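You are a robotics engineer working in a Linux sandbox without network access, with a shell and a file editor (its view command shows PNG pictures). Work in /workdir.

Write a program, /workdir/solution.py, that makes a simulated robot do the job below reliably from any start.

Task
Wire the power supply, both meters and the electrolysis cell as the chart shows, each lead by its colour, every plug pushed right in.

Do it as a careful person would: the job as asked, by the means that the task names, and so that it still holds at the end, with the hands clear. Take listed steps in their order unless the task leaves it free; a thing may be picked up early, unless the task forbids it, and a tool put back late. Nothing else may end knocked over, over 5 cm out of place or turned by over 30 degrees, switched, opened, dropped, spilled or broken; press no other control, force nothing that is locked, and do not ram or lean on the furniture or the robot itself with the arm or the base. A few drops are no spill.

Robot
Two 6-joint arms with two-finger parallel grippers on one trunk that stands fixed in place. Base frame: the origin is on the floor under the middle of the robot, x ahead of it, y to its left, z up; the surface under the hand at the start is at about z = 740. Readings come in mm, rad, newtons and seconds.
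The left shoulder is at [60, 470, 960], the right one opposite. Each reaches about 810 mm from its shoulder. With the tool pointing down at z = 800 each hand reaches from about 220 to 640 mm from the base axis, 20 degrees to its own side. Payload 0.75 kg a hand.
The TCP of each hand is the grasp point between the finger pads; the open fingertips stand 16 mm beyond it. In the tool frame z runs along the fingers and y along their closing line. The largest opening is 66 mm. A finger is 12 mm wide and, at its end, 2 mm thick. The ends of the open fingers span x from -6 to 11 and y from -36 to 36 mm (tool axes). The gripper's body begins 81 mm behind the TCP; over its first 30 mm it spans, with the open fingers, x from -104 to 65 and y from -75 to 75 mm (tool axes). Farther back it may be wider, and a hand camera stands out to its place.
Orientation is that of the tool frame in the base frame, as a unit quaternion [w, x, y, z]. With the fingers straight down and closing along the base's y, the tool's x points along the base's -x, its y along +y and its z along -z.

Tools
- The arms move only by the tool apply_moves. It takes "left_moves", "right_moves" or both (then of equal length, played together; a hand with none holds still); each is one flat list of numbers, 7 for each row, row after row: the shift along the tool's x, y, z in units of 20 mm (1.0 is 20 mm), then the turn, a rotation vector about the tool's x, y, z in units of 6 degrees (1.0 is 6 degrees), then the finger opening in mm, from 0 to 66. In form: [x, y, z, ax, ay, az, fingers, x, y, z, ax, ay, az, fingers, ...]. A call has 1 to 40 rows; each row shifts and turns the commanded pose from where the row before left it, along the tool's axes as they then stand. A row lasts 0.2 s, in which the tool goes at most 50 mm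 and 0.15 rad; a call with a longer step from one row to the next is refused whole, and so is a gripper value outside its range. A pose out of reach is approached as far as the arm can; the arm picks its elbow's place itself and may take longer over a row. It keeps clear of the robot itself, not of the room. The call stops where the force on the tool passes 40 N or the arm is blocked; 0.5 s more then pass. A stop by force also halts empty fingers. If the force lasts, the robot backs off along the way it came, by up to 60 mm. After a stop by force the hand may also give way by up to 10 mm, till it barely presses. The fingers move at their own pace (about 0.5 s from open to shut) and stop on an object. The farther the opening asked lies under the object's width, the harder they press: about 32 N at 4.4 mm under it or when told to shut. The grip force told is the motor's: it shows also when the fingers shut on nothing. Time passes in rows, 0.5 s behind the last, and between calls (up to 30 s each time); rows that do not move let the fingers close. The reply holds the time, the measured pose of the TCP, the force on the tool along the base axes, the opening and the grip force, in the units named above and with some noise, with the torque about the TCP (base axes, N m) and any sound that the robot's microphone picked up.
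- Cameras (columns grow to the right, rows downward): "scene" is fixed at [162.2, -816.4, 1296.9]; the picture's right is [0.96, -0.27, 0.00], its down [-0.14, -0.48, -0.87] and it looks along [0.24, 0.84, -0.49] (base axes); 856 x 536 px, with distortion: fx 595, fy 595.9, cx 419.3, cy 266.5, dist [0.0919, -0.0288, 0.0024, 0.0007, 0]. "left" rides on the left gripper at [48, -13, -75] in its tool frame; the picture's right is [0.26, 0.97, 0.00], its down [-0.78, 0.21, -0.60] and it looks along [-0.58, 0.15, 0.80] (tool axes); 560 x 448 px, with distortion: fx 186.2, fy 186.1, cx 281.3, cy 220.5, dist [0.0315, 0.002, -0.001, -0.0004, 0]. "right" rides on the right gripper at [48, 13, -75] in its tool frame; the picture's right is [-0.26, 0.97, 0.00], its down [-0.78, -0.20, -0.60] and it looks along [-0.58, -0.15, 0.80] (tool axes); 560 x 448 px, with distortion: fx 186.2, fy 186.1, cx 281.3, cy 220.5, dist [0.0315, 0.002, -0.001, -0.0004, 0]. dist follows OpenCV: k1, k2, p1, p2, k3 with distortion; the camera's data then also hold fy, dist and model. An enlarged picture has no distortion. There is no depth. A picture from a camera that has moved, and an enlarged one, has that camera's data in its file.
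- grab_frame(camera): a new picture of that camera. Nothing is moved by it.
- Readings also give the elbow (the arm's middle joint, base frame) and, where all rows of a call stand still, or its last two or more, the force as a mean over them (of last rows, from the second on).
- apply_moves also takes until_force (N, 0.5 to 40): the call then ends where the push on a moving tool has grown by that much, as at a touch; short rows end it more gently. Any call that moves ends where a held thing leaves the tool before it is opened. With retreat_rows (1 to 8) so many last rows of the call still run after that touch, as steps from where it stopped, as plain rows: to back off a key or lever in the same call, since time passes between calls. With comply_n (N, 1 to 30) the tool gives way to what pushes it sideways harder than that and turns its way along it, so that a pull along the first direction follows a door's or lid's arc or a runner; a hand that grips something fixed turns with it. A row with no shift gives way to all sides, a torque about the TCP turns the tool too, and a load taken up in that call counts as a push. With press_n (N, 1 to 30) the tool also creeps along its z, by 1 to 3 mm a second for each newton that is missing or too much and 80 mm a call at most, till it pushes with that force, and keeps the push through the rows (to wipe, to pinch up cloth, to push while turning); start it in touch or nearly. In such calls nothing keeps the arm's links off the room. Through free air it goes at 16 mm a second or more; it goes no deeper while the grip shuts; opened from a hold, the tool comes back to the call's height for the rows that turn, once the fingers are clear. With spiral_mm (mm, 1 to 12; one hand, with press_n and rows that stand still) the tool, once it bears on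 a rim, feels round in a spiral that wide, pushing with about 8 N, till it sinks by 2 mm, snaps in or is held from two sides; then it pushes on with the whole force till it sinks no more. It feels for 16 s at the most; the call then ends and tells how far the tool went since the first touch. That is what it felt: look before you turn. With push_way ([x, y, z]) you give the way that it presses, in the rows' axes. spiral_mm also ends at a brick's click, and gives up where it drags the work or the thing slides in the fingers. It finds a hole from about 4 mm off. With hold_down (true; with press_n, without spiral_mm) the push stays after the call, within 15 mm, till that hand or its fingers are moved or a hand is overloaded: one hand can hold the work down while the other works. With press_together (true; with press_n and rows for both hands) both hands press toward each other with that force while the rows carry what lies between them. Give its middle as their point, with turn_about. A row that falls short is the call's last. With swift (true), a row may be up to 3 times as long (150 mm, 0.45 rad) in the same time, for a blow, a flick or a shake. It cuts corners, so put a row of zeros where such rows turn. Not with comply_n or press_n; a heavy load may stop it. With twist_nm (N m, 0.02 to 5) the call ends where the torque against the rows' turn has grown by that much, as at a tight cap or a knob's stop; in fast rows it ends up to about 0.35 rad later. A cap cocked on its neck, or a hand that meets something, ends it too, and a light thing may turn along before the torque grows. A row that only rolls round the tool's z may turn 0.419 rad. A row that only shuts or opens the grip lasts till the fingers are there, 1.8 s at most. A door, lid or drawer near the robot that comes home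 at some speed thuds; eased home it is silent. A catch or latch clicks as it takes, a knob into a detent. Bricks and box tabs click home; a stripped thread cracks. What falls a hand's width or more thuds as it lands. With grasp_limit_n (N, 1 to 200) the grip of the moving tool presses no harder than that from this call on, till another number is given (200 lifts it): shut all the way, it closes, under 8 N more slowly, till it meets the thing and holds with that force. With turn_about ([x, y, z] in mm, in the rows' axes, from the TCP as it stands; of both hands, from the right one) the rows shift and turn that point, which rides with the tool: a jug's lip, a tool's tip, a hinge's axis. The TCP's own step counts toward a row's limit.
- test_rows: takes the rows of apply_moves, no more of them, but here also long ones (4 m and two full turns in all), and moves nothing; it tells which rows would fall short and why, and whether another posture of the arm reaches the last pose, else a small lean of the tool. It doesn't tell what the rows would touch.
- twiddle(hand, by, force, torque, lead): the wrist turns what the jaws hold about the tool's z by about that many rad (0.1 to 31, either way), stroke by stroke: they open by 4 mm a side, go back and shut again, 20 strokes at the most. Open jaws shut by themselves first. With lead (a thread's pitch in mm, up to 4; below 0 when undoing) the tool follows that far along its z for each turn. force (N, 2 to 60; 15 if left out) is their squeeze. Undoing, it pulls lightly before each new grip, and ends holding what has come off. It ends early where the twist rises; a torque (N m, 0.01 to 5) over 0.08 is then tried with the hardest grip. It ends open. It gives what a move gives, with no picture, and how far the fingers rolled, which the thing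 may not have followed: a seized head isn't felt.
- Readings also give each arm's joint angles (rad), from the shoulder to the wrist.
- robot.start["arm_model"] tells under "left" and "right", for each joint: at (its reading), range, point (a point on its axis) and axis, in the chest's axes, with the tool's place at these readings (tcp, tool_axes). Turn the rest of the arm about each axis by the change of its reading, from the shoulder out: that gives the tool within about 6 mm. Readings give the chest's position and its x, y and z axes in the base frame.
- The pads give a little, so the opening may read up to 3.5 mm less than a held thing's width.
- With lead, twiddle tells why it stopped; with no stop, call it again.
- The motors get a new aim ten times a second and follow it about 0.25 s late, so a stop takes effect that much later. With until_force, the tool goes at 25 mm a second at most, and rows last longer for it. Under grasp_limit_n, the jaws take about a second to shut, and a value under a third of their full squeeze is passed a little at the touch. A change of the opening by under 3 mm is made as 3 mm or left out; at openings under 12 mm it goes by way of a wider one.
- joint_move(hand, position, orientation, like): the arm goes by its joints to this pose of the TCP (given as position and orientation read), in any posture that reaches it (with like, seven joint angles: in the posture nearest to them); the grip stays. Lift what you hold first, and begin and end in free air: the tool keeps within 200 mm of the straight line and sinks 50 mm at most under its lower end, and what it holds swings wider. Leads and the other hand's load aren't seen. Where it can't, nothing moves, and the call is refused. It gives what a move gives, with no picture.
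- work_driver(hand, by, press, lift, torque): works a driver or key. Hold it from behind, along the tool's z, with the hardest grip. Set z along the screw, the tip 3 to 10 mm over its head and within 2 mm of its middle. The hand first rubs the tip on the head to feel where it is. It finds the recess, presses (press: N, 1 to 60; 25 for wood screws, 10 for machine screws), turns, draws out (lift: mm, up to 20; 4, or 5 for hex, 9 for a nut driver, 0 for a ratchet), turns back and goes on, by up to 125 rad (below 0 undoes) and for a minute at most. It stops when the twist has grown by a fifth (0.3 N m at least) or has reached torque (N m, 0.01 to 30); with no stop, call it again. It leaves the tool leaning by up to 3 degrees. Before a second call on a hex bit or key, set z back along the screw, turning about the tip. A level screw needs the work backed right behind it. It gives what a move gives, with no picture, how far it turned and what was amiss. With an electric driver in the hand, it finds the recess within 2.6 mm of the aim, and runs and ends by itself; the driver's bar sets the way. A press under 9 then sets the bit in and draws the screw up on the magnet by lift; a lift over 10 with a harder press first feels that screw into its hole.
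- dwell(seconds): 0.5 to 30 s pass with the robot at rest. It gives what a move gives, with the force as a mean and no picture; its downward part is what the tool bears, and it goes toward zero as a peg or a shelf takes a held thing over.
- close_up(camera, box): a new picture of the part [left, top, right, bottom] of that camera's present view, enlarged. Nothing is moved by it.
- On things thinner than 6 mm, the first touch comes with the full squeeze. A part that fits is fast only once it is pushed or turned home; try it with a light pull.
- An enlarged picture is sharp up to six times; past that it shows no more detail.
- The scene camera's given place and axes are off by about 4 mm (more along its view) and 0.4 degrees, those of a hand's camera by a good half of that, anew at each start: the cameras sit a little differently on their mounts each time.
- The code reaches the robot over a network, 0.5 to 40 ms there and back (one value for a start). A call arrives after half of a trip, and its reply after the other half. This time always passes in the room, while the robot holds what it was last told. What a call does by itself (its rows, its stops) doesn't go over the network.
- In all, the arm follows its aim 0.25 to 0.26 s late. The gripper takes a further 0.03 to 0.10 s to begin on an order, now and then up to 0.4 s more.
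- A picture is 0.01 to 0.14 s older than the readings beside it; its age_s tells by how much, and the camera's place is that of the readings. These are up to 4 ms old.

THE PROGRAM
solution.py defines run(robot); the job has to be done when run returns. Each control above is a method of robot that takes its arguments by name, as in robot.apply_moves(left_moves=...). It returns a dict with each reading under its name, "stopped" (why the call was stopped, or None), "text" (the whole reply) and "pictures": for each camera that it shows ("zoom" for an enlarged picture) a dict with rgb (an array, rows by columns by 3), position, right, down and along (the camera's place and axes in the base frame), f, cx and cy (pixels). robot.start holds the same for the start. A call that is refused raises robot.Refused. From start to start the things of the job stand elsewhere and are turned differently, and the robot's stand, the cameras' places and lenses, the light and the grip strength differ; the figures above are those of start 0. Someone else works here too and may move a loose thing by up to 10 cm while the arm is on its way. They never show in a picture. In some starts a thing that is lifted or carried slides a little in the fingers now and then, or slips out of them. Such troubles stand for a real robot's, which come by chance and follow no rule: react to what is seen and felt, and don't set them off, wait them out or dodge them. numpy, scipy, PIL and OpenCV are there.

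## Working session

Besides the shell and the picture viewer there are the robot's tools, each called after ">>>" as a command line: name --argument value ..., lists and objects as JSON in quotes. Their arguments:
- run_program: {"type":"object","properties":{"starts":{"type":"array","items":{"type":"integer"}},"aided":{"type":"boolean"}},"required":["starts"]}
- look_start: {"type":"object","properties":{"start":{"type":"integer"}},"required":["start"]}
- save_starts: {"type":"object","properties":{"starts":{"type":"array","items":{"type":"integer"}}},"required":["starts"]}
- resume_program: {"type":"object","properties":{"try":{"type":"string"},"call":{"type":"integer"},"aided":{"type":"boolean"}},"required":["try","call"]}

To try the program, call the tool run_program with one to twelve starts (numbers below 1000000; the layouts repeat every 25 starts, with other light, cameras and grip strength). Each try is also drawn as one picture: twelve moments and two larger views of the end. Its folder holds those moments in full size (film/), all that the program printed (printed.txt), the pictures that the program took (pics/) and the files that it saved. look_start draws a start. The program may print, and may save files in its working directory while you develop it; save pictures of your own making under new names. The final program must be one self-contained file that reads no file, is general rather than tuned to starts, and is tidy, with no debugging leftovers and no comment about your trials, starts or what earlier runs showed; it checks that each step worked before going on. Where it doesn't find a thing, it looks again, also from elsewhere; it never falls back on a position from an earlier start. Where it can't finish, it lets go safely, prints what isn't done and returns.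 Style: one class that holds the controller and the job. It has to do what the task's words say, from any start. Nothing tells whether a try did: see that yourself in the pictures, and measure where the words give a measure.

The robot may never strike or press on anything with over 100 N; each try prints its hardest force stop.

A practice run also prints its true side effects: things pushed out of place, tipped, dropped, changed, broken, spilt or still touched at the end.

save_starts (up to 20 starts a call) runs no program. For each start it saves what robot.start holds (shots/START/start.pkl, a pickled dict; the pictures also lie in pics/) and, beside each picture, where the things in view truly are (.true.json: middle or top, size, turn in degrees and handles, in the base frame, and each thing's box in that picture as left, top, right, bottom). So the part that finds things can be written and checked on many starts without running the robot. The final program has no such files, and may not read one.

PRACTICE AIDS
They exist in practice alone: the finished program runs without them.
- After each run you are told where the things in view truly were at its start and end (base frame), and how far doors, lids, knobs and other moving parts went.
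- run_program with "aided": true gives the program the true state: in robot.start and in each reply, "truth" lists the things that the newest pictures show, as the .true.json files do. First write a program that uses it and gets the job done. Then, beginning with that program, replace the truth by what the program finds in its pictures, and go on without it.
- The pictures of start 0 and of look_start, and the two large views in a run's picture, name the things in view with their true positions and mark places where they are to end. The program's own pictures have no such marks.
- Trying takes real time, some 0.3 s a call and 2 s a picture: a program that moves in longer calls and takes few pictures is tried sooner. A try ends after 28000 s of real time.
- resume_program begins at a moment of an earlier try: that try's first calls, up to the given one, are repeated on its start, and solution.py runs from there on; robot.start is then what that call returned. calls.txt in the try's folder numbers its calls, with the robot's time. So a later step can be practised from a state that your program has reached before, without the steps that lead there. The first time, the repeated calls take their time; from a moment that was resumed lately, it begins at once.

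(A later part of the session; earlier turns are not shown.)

>>> run_program --starts '[524,525,526,527,528,529,530,531,532,533,534,543]'

```text
start 524: the program ran to its end; ended at 918 s after 712 calls; force stops 0; side effects: none; picture: runs/041_start524/film.png
truly, at the start (base frame, mm): red lead middle [308.0, 247.0, 743.0]; red plug middle [399.0, 306.0, 746.0], turned -84.0 degrees; red plug middle [409.0, 207.0, 746.0], turned -84.0 degrees; yellow lead middle [324.0, 22.0, 743.0]; yellow plug middle [417.0, 76.0, 746.0], turned -87.0 degrees; yellow plug middle [422.0, -24.0, 746.0], turned -87.0 degrees; black lead middle [239.0, -70.0, 742.0]; black plug middle [366.0, 139.0, 746.0], turned -84.0 degrees; black plug middle [406.0, -248.0, 746.0], turned -84.0 degrees; green lead middle [303.0, -153.0, 743.0]; green plug middle [401.0, -94.0, 746.0], turned -88.0 degrees; green plug middle [406.0, -203.0, 746.0], turned -88.0 degrees; blue lead middle [290.0, -323.0, 743.0]; blue plug middle [395.0, -292.0, 746.0], turned -101.0 degrees; blue plug middle [376.0, -390.0, 746.0], turned -101.0 degrees; ammeter middle [537.0, 26.0, 801.0], turned -91.0 degrees
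truly, at the end (base frame, mm): red lead middle [374.0, 109.0, 758.0]; red plug middle [458.0, 183.0, 775.0], turned -86.0 degrees; red plug middle [475.0, 54.0, 775.0], turned -90.0 degrees; yellow lead middle [380.0, -41.0, 758.0]; yellow plug middle [475.0, 6.0, 775.0], turned -90.0 degrees; yellow plug middle [475.0, -87.0, 775.0], turned -90.0 degrees; black lead middle [318.0, 6.0, 751.0]; black plug middle [455.0, 227.0, 775.0], turned -85.0 degrees; black plug middle [475.0, -179.0, 775.0], turned -90.0 degrees; green lead middle [385.0, -228.0, 764.0]; green plug middle [475.0, -127.0, 775.0], turned -90.0 degrees; green plug middle [474.0, -330.0, 775.0], turned -90.0 degrees; blue lead middle [385.0, -299.0, 758.0]; blue plug middle [475.0, -219.0, 775.0], turned -90.0 degrees; blue plug middle [475.0, -378.0, 775.0], turned -90.0 degrees; voltmeter middle [546.0, -354.0, 801.0], turned -90.0 degrees

start 525: the program ran to its end; ended at 817 s after 658 calls; force stops 0; side effects: none; picture: runs/041_start525/film.png
truly, at the start (base frame, mm): red lead middle [359.0, 265.0, 743.0]; red plug middle [449.0, 325.0, 746.0], turned -84.0 degrees; red plug middle [460.0, 226.0, 746.0], turned -84.0 degrees; yellow lead middle [334.0, 39.0, 743.0]; yellow plug middle [429.0, 93.0, 746.0], turned -88.0 degrees; yellow plug middle [432.0, -7.0, 746.0], turned -88.0 degrees; black lead middle [311.0, -18.0, 742.0]; black plug middle [460.0, 176.0, 746.0], turned -90.0 degrees; black plug middle [458.0, -214.0, 746.0], turned -90.0 degrees; green lead middle [351.0, -84.0, 743.0]; green plug middle [458.0, -44.0, 746.0], turned -99.0 degrees; green plug middle [442.0, -153.0, 746.0], turned -99.0 degrees; blue lead middle [380.0, -316.0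, 743.0]; blue plug middle [487.0, -295.0, 746.0], turned -106.0 degrees; blue plug middle [459.0, -391.0, 746.0], turned -106.0 degrees; ammeter middle [592.0, 77.0, 801.0], turned -94.0 degrees
truly, at the end (base frame, mm): red lead middle [426.0, 180.0, 763.0]; red plug middle [510.0, 243.0, 775.0], turned -91.0 degrees; red plug middle [525.0, 101.0, 775.0], turned -91.0 degrees; yellow lead middle [430.0, 10.0, 758.0]; yellow plug middle [525.0, 53.0, 775.0], turned -90.0 degrees; yellow plug middle [525.0, -33.0, 775.0], turned -90.0 degrees; black lead middle [383.0, 34.0, 751.0]; black plug middle [511.0, 286.0, 775.0], turned -91.0 degrees; black plug middle [525.0, -126.0, 775.0], turned -90.0 degrees; green lead middle [437.0, -172.0, 756.0]; green plug middle [525.0, -74.0, 775.0], turned -90.0 degrees; green plug middle [525.0, -276.0, 775.0], turned -90.0 degrees; blue lead middle [435.0, -244.0, 758.0]; blue plug middle [525.0, -166.0, 775.0], turned -90.0 degrees; power supply middle [582.0, 263.0, 796.0], turned -91.0 degrees; voltmeter middle [596.0, -300.0, 801.0], turned -90.0 degrees

start 526: the program ran to its end; ended at 1146 s after 842 calls; force stops 0; side effects: none; picture: runs/041_start526/film.png
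truly, at the start (base frame, mm): red lead middle [373.0, 329.0, 743.0]; red plug middle [478.0, 355.0, 746.0], turned -103.0 degrees; red plug middle [455.0, 258.0, 746.0], turned -103.0 degrees; yellow lead middle [292.0, 107.0, 744.0]; yellow plug middle [394.0, 119.0, 746.0], turned -113.0 degrees; yellow plug middle [370.0, 26.0, 746.0], turned -113.0 degrees; black lead middle [270.0, -48.0, 740.0]; black plug middle [383.0, 174.0, 746.0], turned -77.0 degrees; black plug middle [447.0, -225.0, 746.0], turned -83.0 degrees; green lead middle [319.0, -83.0, 743.0]; green plug middle [424.0, -37.0, 746.0], turned -95.0 degrees; green plug middle [414.0, -147.0, 746.0], turned -95.0 degrees; blue lead middle [377.0, -365.0, 743.0]; blue plug middle [466.0, -302.0, 746.0], turned -82.0 degrees; blue plug middle [480.0, -401.0, 746.0], turned -82.0 degrees; ammeter middle [595.0, 87.0, 801.0], turned -90.0 degrees
truly, at the end (base frame, mm): red lead middle [430.0, 180.0, 759.0]; red plug middle [524.0, 240.0, 775.0], turned -90.0 degrees; red plug middle [524.0, 134.0, 775.0], turned -90.0 degrees; yellow lead middle [433.0, 17.0, 758.0]; yellow plug middle [525.0, 86.0, 775.0], turned -90.0 degrees; yellow plug middle [525.0, -45.0, 775.0], turned -90.0 degrees; black lead middle [397.0, 88.0, 752.0]; black plug middle [525.0, 284.0, 775.0], turned -90.0 degrees; black plug middle [525.0, -137.0, 775.0], turned -90.0 degrees; green lead middle [432.0, -172.0, 757.0]; green plug middle [525.0, -85.0, 775.0], turned -90.0 degrees; green plug middle [525.0, -260.0, 775.0], turned -90.0 degrees; blue lead middle [432.0, -243.0, 758.0]; blue plug middle [525.0, -177.0, 775.0], turned -90.0 degrees; blue plug middle [525.0, -308.0, 775.0], turned -90.0 degrees;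 voltmeter middle [596.0, -284.0, 801.0], turned -90.0 degrees
A step failed: the black plug isn't where it was.

start 527: the program ran to its end; ended at 860 s after 675 calls; force stops 0; side effects: none; picture: runs/041_start527/film.png
truly, at the start (base frame, mm): red lead middle [289.0, 385.0, 743.0]; red plug middle [389.0, 429.0, 746.0], turned -94.0 degrees; red plug middle [382.0, 329.0, 746.0], turned -94.0 degrees; yellow lead middle [281.0, 114.0, 743.0]; yellow plug middle [350.0, 198.0, 746.0], turned -67.0 degrees; yellow plug middle [390.0, 106.0, 746.0], turned -67.0 degrees; black lead middle [239.0, 53.0, 742.0]; black plug middle [365.0, 263.0, 746.0], turned -84.0 degrees; black plug middle [407.0, -125.0, 746.0], turned -84.0 degrees; green lead middle [324.0, 4.0, 743.0]; green plug middle [423.0, 61.0, 746.0], turned -89.0 degrees; green plug middle [426.0, -49.0, 746.0], turned -89.0 degrees; blue lead middle [320.0, -244.0, 743.0]; blue plug middle [415.0, -191.0, 746.0], turned -88.0 degrees; blue plug middle [418.0, -290.0, 746.0], turned -88.0 degrees; ammeter middle [544.0, 187.0, 801.0], turned -90.0 degrees
truly, at the end (base frame, mm): red lead middle [377.0, 273.0, 759.0]; red plug middle [463.0, 350.0, 775.0], turned -87.0 degrees; red plug middle [475.0, 212.0, 775.0], turned -90.0 degrees; yellow lead middle [381.0, 113.0, 758.0]; yellow plug middle [475.0, 164.0, 775.0], turned -90.0 degrees; yellow plug middle [475.0, 63.0, 775.0], turned -90.0 degrees; black lead middle [344.0, 159.0, 751.0]; black plug middle [461.0, 394.0, 775.0], turned -87.0 degrees; black plug middle [475.0, -29.0, 775.0], turned -90.0 degrees; green lead middle [381.0, -64.0, 763.0]; green plug middle [475.0, 23.0, 775.0], turned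 -90.0 degrees; green plug middle [475.0, -150.0, 775.0], turned -90.0 degrees; blue lead middle [389.0, -110.0, 763.0]; blue plug middle [475.0, -69.0, 775.0], turned -90.0 degrees; blue plug middle [475.0, -198.0, 775.0], turned -90.0 degrees; power supply middle [533.0, 376.0, 796.0], turned -87.0 degrees

start 528: the program ran to its end; ended at 847 s after 681 calls; force stops 0; side effects: none; picture: runs/041_start528/film.png
truly, at the start (base frame, mm): red lead middle [297.0, 307.0, 743.0]; red plug middle [393.0, 359.0, 746.0], turned -89.0 degrees; red plug middle [394.0, 259.0, 746.0], turned -89.0 degrees; yellow lead middle [244.0, 119.0, 744.0]; yellow plug middle [345.0, 153.0, 746.0], turned -99.0 degrees; yellow plug middle [333.0, 54.0, 746.0], turned -102.0 degrees; black lead middle [241.0, 14.0, 743.0]; black plug middle [363.0, 224.0, 746.0], turned -82.0 degrees; black plug middle [411.0, -163.0, 746.0], turned -83.0 degrees; green lead middle [331.0, -28.0, 743.0]; green plug middle [427.0, 34.0, 746.0], turned -86.0 degrees; green plug middle [435.0, -75.0, 746.0], turned -86.0 degrees; blue lead middle [323.0, -295.0, 743.0]; blue plug middle [421.0, -247.0, 746.0], turned -91.0 degrees; blue plug middle [419.0, -347.0, 746.0], turned -91.0 degrees; electrolysis cell middle [545.0, -53.0, 814.0], turned -90.0 degrees
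truly, at the end (base frame, mm): red lead middle [375.0, 208.0, 759.0]; red plug middle [462.0, 277.0, 775.0], turned -86.0 degrees; red plug middle [475.0, 149.0, 775.0], turned -90.0 degrees; yellow lead middle [380.0, 63.0, 759.0]; yellow plug middle [475.0, 101.0, 775.0], turned -90.0 degrees; yellow plug middle [475.0, 13.0, 775.0], turned -90.0 degrees; black lead middle [344.0, 63.0, 751.0]; black plug middle [460.0, 320.0, 775.0], turned -86.0 degrees; black plug middle [475.0, -79.0, 775.0], turned -90.0 degrees; green lead middle [383.0, -122.0, 764.0]; green plug middle [475.0, -27.0, 775.0], turned -90.0 degrees; green plug middle [475.0, -218.0, 775.0], turned -90.0 degrees; blue lead middle [390.0, -171.0, 764.0]; blue plug middle [475.0, -119.0, 775.0], turned -90.0 degrees; blue plug middle [475.0, -266.0, 775.0], turned -90.0 degrees; power supply middle [532.0, 303.0, 796.0], turned -86.0 degrees
A step failed: the green plug can't be taken as planned.

start 529: the program ran to its end; ended at 874 s after 686 calls; force stops 0; side effects: none; picture: runs/041_start529/film.png
truly, at the start (base frame, mm): red lead middle [336.0, 318.0, 743.0]; red plug middle [444.0, 324.0, 746.0], turned -114.0 degrees; red plug middle [403.0, 233.0, 746.0], turned -114.0 degrees; yellow lead middle [343.0, 4.0, 743.0]; yellow plug middle [399.0, 97.0, 746.0], turned -59.0 degrees; yellow plug middle [451.0, 12.0, 746.0], turned -59.0 degrees; black lead middle [296.0, -7.0, 742.0]; black plug middle [447.0, 185.0, 746.0], turned -91.0 degrees; black plug middle [441.0, -205.0, 746.0], turned -91.0 degrees; green lead middle [336.0, -107.0, 743.0]; green plug middle [434.0, -46.0, 746.0], turned -87.0 degrees; green plug middle [439.0, -156.0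, 746.0], turned -87.0 degrees; blue lead middle [343.0, -283.0, 743.0]; blue plug middle [442.0, -238.0, 746.0], turned -93.0 degrees; blue plug middle [437.0, -338.0, 746.0], turned -93.0 degrees; electrolysis cell middle [585.0, -104.0, 814.0], turned -97.0 degrees
truly, at the end (base frame, mm): red lead middle [430.0, 188.0, 765.0]; red plug middle [519.0, 237.0, 775.0], turned -89.0 degrees; red plug middle [525.0, 116.0, 775.0], turned -90.0 degrees; yellow lead middle [430.0, 12.0, 758.0]; yellow plug middle [525.0, 68.0, 775.0], turned -90.0 degrees; yellow plug middle [523.0, -44.0, 775.0], turned -89.0 degrees; black lead middle [375.0, 42.0, 751.0]; black plug middle [518.0, 281.0, 775.0], turned -89.0 degrees; black plug middle [524.0, -136.0, 775.0], turned -89.0 degrees; green lead middle [435.0, -181.0, 757.0]; green plug middle [524.0, -84.0, 775.0], turned -89.0 degrees; green plug middle [525.0, -278.0, 775.0], turned -90.0 degrees; blue lead middle [434.0, -251.0, 759.0]; blue plug middle [524.0, -176.0, 775.0], turned -90.0 degrees; blue plug middle [525.0, -326.0, 775.0], turned -90.0 degrees; voltmeter middle [596.0, -302.0, 801.0], turned -90.0 degrees

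start 530: the program ran to its end; ended at 857 s after 675 calls; force stops 0; side effects: none; picture: runs/041_start530/film.png
truly, at the start (base frame, mm): red lead middle [289.0, 386.0, 743.0]; red plug middle [396.0, 367.0, 746.0], turned -127.0 degrees; red plug middle [336.0, 288.0, 746.0], turned -127.0 degrees; yellow lead middle [318.0, 111.0, 743.0]; yellow plug middle [418.0, 152.0, 746.0], turned -95.0 degrees; yellow plug middle [410.0, 53.0, 746.0], turned -95.0 degrees; black lead middle [266.0, 4.0, 742.0]; black plug middle [391.0, 216.0, 746.0], turned -83.0 degrees; black plug middle [439.0, -171.0, 746.0], turned -83.0 degrees; green lead middle [293.0, -22.0, 743.0]; green plug middle [407.0, -12.0, 746.0], turned -114.0 degrees; green plug middle [363.0, -113.0, 746.0], turned -113.0 degrees; blue lead middle [284.0, -260.0, 743.0]; blue plug middle [384.0, -219.0, 746.0], turned -95.0 degrees; blue plug middle [375.0, -318.0, 746.0], turned -95.0 degrees; electrolysis cell middle [535.0, -47.0, 814.0], turned -93.0 degrees
truly, at the end (base frame, mm): red lead middle [381.0, 225.0, 760.0]; red plug middle [474.0, 291.0, 775.0], turned -90.0 degrees; red plug middle [475.0, 165.0, 775.0], turned -90.0 degrees; yellow lead middle [380.0, 67.0, 758.0]; yellow plug middle [475.0, 117.0, 775.0], turned -90.0 degrees; yellow plug middle [475.0, 18.0, 775.0], turned -90.0 degrees; black lead middle [344.0, 118.0, 751.0]; black plug middle [475.0, 335.0, 775.0], turned -90.0 degrees; black plug middle [475.0, -74.0, 775.0], turned -90.0 degrees; green lead middle [386.0, -120.0, 757.0]; green plug middle [475.0, -22.0, 775.0], turned -90.0 degrees; green plug middle [475.0, -219.0, 775.0], turned -90.0 degrees; blue lead middle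 [385.0, -189.0, 758.0]; blue plug middle [475.0, -114.0, 775.0], turned -90.0 degrees; blue plug middle [475.0, -267.0, 775.0], turned -90.0 degrees; power supply middle [546.0, 312.0, 796.0], turned -90.0 degrees

start 531: the program ran to its end; ended at 887 s after 692 calls; force stops 0; side effects: none; picture: runs/041_start531/film.png
truly, at the start (base frame, mm): red lead middle [286.0, 379.0, 743.0]; red plug middle [390.0, 410.0, 746.0], turned -101.0 degrees; red plug middle [371.0, 312.0, 746.0], turned -101.0 degrees; yellow lead middle [279.0, 98.0, 745.0]; yellow plug middle [350.0, 182.0, 746.0], turned -65.0 degrees; yellow plug middle [386.0, 90.0, 746.0], turned -67.0 degrees; black lead middle [283.0, 41.0, 742.0]; black plug middle [423.0, 241.0, 746.0], turned -88.0 degrees; black plug middle [436.0, -149.0, 746.0], turned -88.0 degrees; green lead middle [311.0, -13.0, 743.0]; green plug middle [410.0, 45.0, 746.0], turned -88.0 degrees; green plug middle [413.0, -65.0, 746.0], turned -88.0 degrees; blue lead middle [243.0, -195.0, 744.0]; blue plug middle [339.0, -142.0, 746.0], turned -88.0 degrees; blue plug middle [341.0, -243.0, 746.0], turned -89.0 degrees; electrolysis cell middle [544.0, -56.0, 814.0], turned -90.0 degrees
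truly, at the end (base frame, mm): red lead middle [377.0, 227.0, 761.0]; red plug middle [464.0, 290.0, 775.0], turned -93.0 degrees; red plug middle [475.0, 153.0, 775.0], turned -90.0 degrees; yellow lead middle [380.0, 57.0, 758.0]; yellow plug middle [475.0, 105.0, 775.0], turned -90.0 degrees; yellow plug middle [475.0, 10.0, 775.0], turned -90.0 degrees; black lead middle [337.0, 77.0, 751.0]; black plug middle [466.0, 333.0, 775.0], turned -92.0 degrees; black plug middle [475.0, -82.0, 775.0], turned -90.0 degrees; green lead middle [382.0, -124.0, 764.0]; green plug middle [475.0, -30.0, 775.0], turned -90.0 degrees; green plug middle [475.0, -217.0, 775.0], turned -90.0 degrees; blue lead middle [388.0, -174.0, 763.0]; blue plug middle [475.0, -122.0, 775.0], turned -90.0 degrees; blue plug middle [475.0, -265.0, 775.0], turned -90.0 degrees; power supply middle [536.0, 308.0, 796.0], turned -93.0 degrees

start 532: the program ran to its end; ended at 915 s after 716 calls; force stops 0; side effects: none; picture: runs/041_start532/film.png
truly, at the start (base frame, mm): red lead middle [357.0, 212.0, 743.0]; red plug middle [430.0, 292.0, 746.0], turned -70.0 degrees; red plug middle [465.0, 199.0, 746.0], turned -70.0 degrees; yellow lead middle [345.0, -25.0, 743.0]; yellow plug middle [429.0, 43.0, 746.0], turned -79.0 degrees; yellow plug middle [449.0, -55.0, 746.0], turned -79.0 degrees; black lead middle [272.0, -31.0, 739.0]; black plug middle [453.0, 134.0, 746.0], turned -100.0 degrees; black plug middle [383.0, -248.0, 746.0], turned -100.0 degrees; green lead middle [346.0, -187.0, 742.0]; green plug middle [429.0, -113.0, 746.0], turned -74.0 degrees; green plug middle [460.0, -219.0, 746.0], turned -74.0 degrees; blue lead middle [387.0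, -426.0, 743.0]; blue plug middle [463.0, -349.0, 746.0], turned -72.0 degrees; blue plug middle [494.0, -444.0, 746.0], turned -72.0 degrees; ammeter middle [580.0, 39.0, 801.0], turned -87.0 degrees
truly, at the end (base frame, mm): red lead middle [430.0, 129.0, 760.0]; red plug middle [524.0, 191.0, 775.0], turned -90.0 degrees; red plug middle [525.0, 75.0, 775.0], turned -90.0 degrees; yellow lead middle [431.0, -31.0, 758.0]; yellow plug middle [525.0, 27.0, 775.0], turned -90.0 degrees; yellow plug middle [525.0, -87.0, 775.0], turned -90.0 degrees; black lead middle [394.0, 19.0, 751.0]; black plug middle [525.0, 235.0, 775.0], turned -90.0 degrees; black plug middle [525.0, -179.0, 775.0], turned -90.0 degrees; green lead middle [438.0, -227.0, 758.0]; green plug middle [525.0, -127.0, 775.0], turned -90.0 degrees; green plug middle [525.0, -336.0, 775.0], turned -90.0 degrees; blue lead middle [436.0, -299.0, 757.0]; blue plug middle [525.0, -219.0, 775.0], turned -90.0 degrees; blue plug middle [525.0, -384.0, 775.0], turned -90.0 degrees; voltmeter middle [596.0, -360.0, 801.0], turned -90.0 degrees
A step failed: the blue plug can't be taken as planned.
A step failed: the right arm was stopped.
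A step failed: the blue plug can't be taken as planned.

start 533: the program ran to its end; ended at 930 s after 726 calls; force stops 0; side effects: none; picture: runs/041_start533/film.png
truly, at the start (base frame, mm): red lead middle [282.0, 393.0, 743.0]; red plug middle [391.0, 395.0, 746.0], turned -116.0 degrees; red plug middle [347.0, 305.0, 746.0], turned -116.0 degrees; yellow lead middle [261.0, 98.0, 744.0]; yellow plug middle [314.0, 194.0, 746.0], turned -53.0 degrees; yellow plug middle [367.0, 110.0, 746.0], turned -56.0 degrees; black lead middle [253.0, 73.0, 743.0]; black plug middle [406.0, 266.0, 746.0], turned -91.0 degrees; black plug middle [399.0, -124.0, 746.0], turned -91.0 degrees; green lead middle [294.0, 56.0, 745.0]; green plug middle [413.0, 54.0, 746.0], turned -124.0 degrees; green plug middle [352.0, -37.0, 746.0], turned -124.0 degrees; blue lead middle [298.0, -227.0, 743.0]; blue plug middle [396.0, -181.0, 746.0], turned -92.0 degrees; blue plug middle [392.0, -280.0, 746.0], turned -92.0 degrees; voltmeter middle [536.0, -190.0, 801.0], turned -88.0 degrees
truly, at the end (base frame, mm): red lead middle [377.0, 284.0, 763.0]; red plug middle [463.0, 336.0, 775.0], turned -97.0 degrees; red plug middle [475.0, 211.0, 775.0], turned -90.0 degrees; yellow lead middle [381.0, 112.0, 758.0]; yellow plug middle [475.0, 163.0, 775.0], turned -90.0 degrees; yellow plug middle [475.0, 63.0, 775.0], turned -90.0 degrees; black lead middle [349.0, 135.0, 751.0]; black plug middle [468.0, 380.0, 775.0], turned -96.0 degrees; black plug middle [475.0, -29.0, 775.0], turned -90.0 degrees; green lead middle [384.0, -76.0, 760.0]; green plug middle [475.0, 23.0, 775.0], turned -90.0 degrees; green plug middle [475.0, -166.0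, 775.0], turned -90.0 degrees; blue lead middle [384.0, -141.0, 758.0]; blue plug middle [475.0, -69.0, 775.0], turned -90.0 degrees; blue plug middle [475.0, -214.0, 775.0], turned -90.0 degrees; power supply middle [536.0, 350.0, 796.0], turned -96.0 degrees

start 534: the program ran to its end; ended at 1013 s after 772 calls; force stops 0; side effects: none; picture: runs/041_start534/film.png
truly, at the start (base frame, mm): red lead middle [287.0, 256.0, 743.0]; red plug middle [365.0, 332.0, 746.0], turned -73.0 degrees; red plug middle [394.0, 236.0, 746.0], turned -73.0 degrees; yellow lead middle [355.0, 82.0, 743.0]; yellow plug middle [457.0, 119.0, 746.0], turned -97.0 degrees; yellow plug middle [444.0, 19.0, 746.0], turned -97.0 degrees; black lead middle [294.0, -11.0, 743.0]; black plug middle [439.0, 189.0, 746.0], turned -88.0 degrees; black plug middle [441.0, -192.0, 746.0], turned -82.0 degrees; green lead middle [351.0, -106.0, 743.0]; green plug middle [445.0, -40.0, 746.0], turned -84.0 degrees; green plug middle [457.0, -149.0, 746.0], turned -84.0 degrees; blue lead middle [312.0, -253.0, 744.0]; blue plug middle [418.0, -267.0, 746.0], turned -124.0 degrees; blue plug middle [371.0, -340.0, 746.0], turned -118.0 degrees; ammeter middle [595.0, 87.0, 801.0], turned -90.0 degrees
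truly, at the end (base frame, mm): red lead middle [425.0, 177.0, 758.0]; red plug middle [509.0, 244.0, 775.0], turned -96.0 degrees; red plug middle [525.0, 111.0, 775.0], turned -90.0 degrees; yellow lead middle [431.0, 9.0, 758.0]; yellow plug middle [525.0, 63.0, 775.0], turned -90.0 degrees; yellow plug middle [524.0, -44.0, 775.0], turned -90.0 degrees; black lead middle [397.0, 31.0, 750.0]; black plug middle [514.0, 288.0, 775.0], turned -96.0 degrees; black plug middle [525.0, -136.0, 775.0], turned -90.0 degrees; green lead middle [432.0, -171.0, 757.0]; green plug middle [525.0, -84.0, 775.0], turned -90.0 degrees; green plug middle [525.0, -259.0, 775.0], turned -90.0 degrees; blue lead middle [435.0, -229.0, 759.0]; blue plug middle [525.0, -176.0, 775.0], turned -90.0 degrees; blue plug middle [525.0, -307.0, 775.0], turned -90.0 degrees; power supply middle [582.0, 258.0, 796.0], turned -97.0 degrees
A step failed: the blue plug can't be taken as planned.

start 543: the program ran to its end; ended at 839 s after 682 calls; force stops 0; side effects: none; picture: runs/041_start543/film.png
truly, at the start (base frame, mm): red lead middle [292.0, 220.0, 744.0]; red plug middle [353.0, 304.0, 746.0], turned -64.0 degrees; red plug middle [402.0, 228.0, 746.0], turned -62.0 degrees; yellow lead middle [340.0, 115.0, 743.0]; yellow plug middle [446.0, 138.0, 746.0], turned -105.0 degrees; yellow plug middle [420.0, 42.0, 746.0], turned -105.0 degrees; black lead middle [275.0, -23.0, 742.0]; black plug middle [410.0, 170.0, 746.0], turned -93.0 degrees; black plug middle [432.0, -216.0, 746.0], turned -89.0 degrees; green lead middle [364.0, -113.0, 743.0]; green plug middle [467.0, -62.0, 746.0], turned -92.0 degrees; green plug middle [463.0, -172.0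, 746.0], turned -92.0 degrees; blue lead middle [386.0, -335.0, 743.0]; blue plug middle [488.0, -297.0, 746.0], turned -97.0 degrees; blue plug middle [475.0, -397.0, 746.0], turned -97.0 degrees; ammeter middle [583.0, 92.0, 801.0], turned -87.0 degrees
truly, at the end (base frame, mm): red lead middle [427.0, 182.0, 763.0]; red plug middle [525.0, 121.0, 775.0], turned -90.0 degrees; red plug middle [514.0, 248.0, 775.0], turned 89.0 degrees; yellow lead middle [430.0, 22.0, 758.0]; yellow plug middle [525.0, 73.0, 775.0], turned -90.0 degrees; yellow plug middle [525.0, -27.0, 775.0], turned -90.0 degrees; black lead middle [392.0, 77.0, 751.0]; black plug middle [514.0, 292.0, 775.0], turned -91.0 degrees; black plug middle [525.0, -119.0, 775.0], turned -90.0 degrees; green lead middle [437.0, -167.0, 757.0]; green plug middle [525.0, -67.0, 775.0], turned -90.0 degrees; green plug middle [525.0, -269.0, 775.0], turned -90.0 degrees; blue lead middle [435.0, -237.0, 758.0]; blue plug middle [525.0, -159.0, 775.0], turned -90.0 degrees; blue plug middle [525.0, -317.0, 775.0], turned -90.0 degrees; voltmeter middle [596.0, -293.0, 801.0], turned -90.0 degrees
A step failed: the blue plug can't be taken as planned.
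```

```bash
cd /workdir && cmp sol.py solution.py && echo same && wc -l solution.py && ls runs | tail -15 && ls runs/041_start525 && ls runs/041_start525/pics | tail -20 && cat runs/041_start525/printed.txt
```

```text
same
1664 solution.py
040_start517
040_start518
040_start521
041_start524
041_start525
041_start526
041_start527
041_start528
041_start529
041_start530
041_start531
041_start532
041_start533
041_start534
041_start543
calls.txt
film
film.png
pics
printed.txt
solution.py
694_zoom.json
694_zoom.png
695_zoom.json
695_zoom.png
698_zoom.json
698_zoom.png
699_zoom.json
699_zoom.png
702_zoom.json
702_zoom.png
703_zoom.json
703_zoom.png
705_zoom.json
705_zoom.png
706_zoom.json
706_zoom.png
708_zoom.json
708_zoom.png
709_zoom.json
709_zoom.png
```

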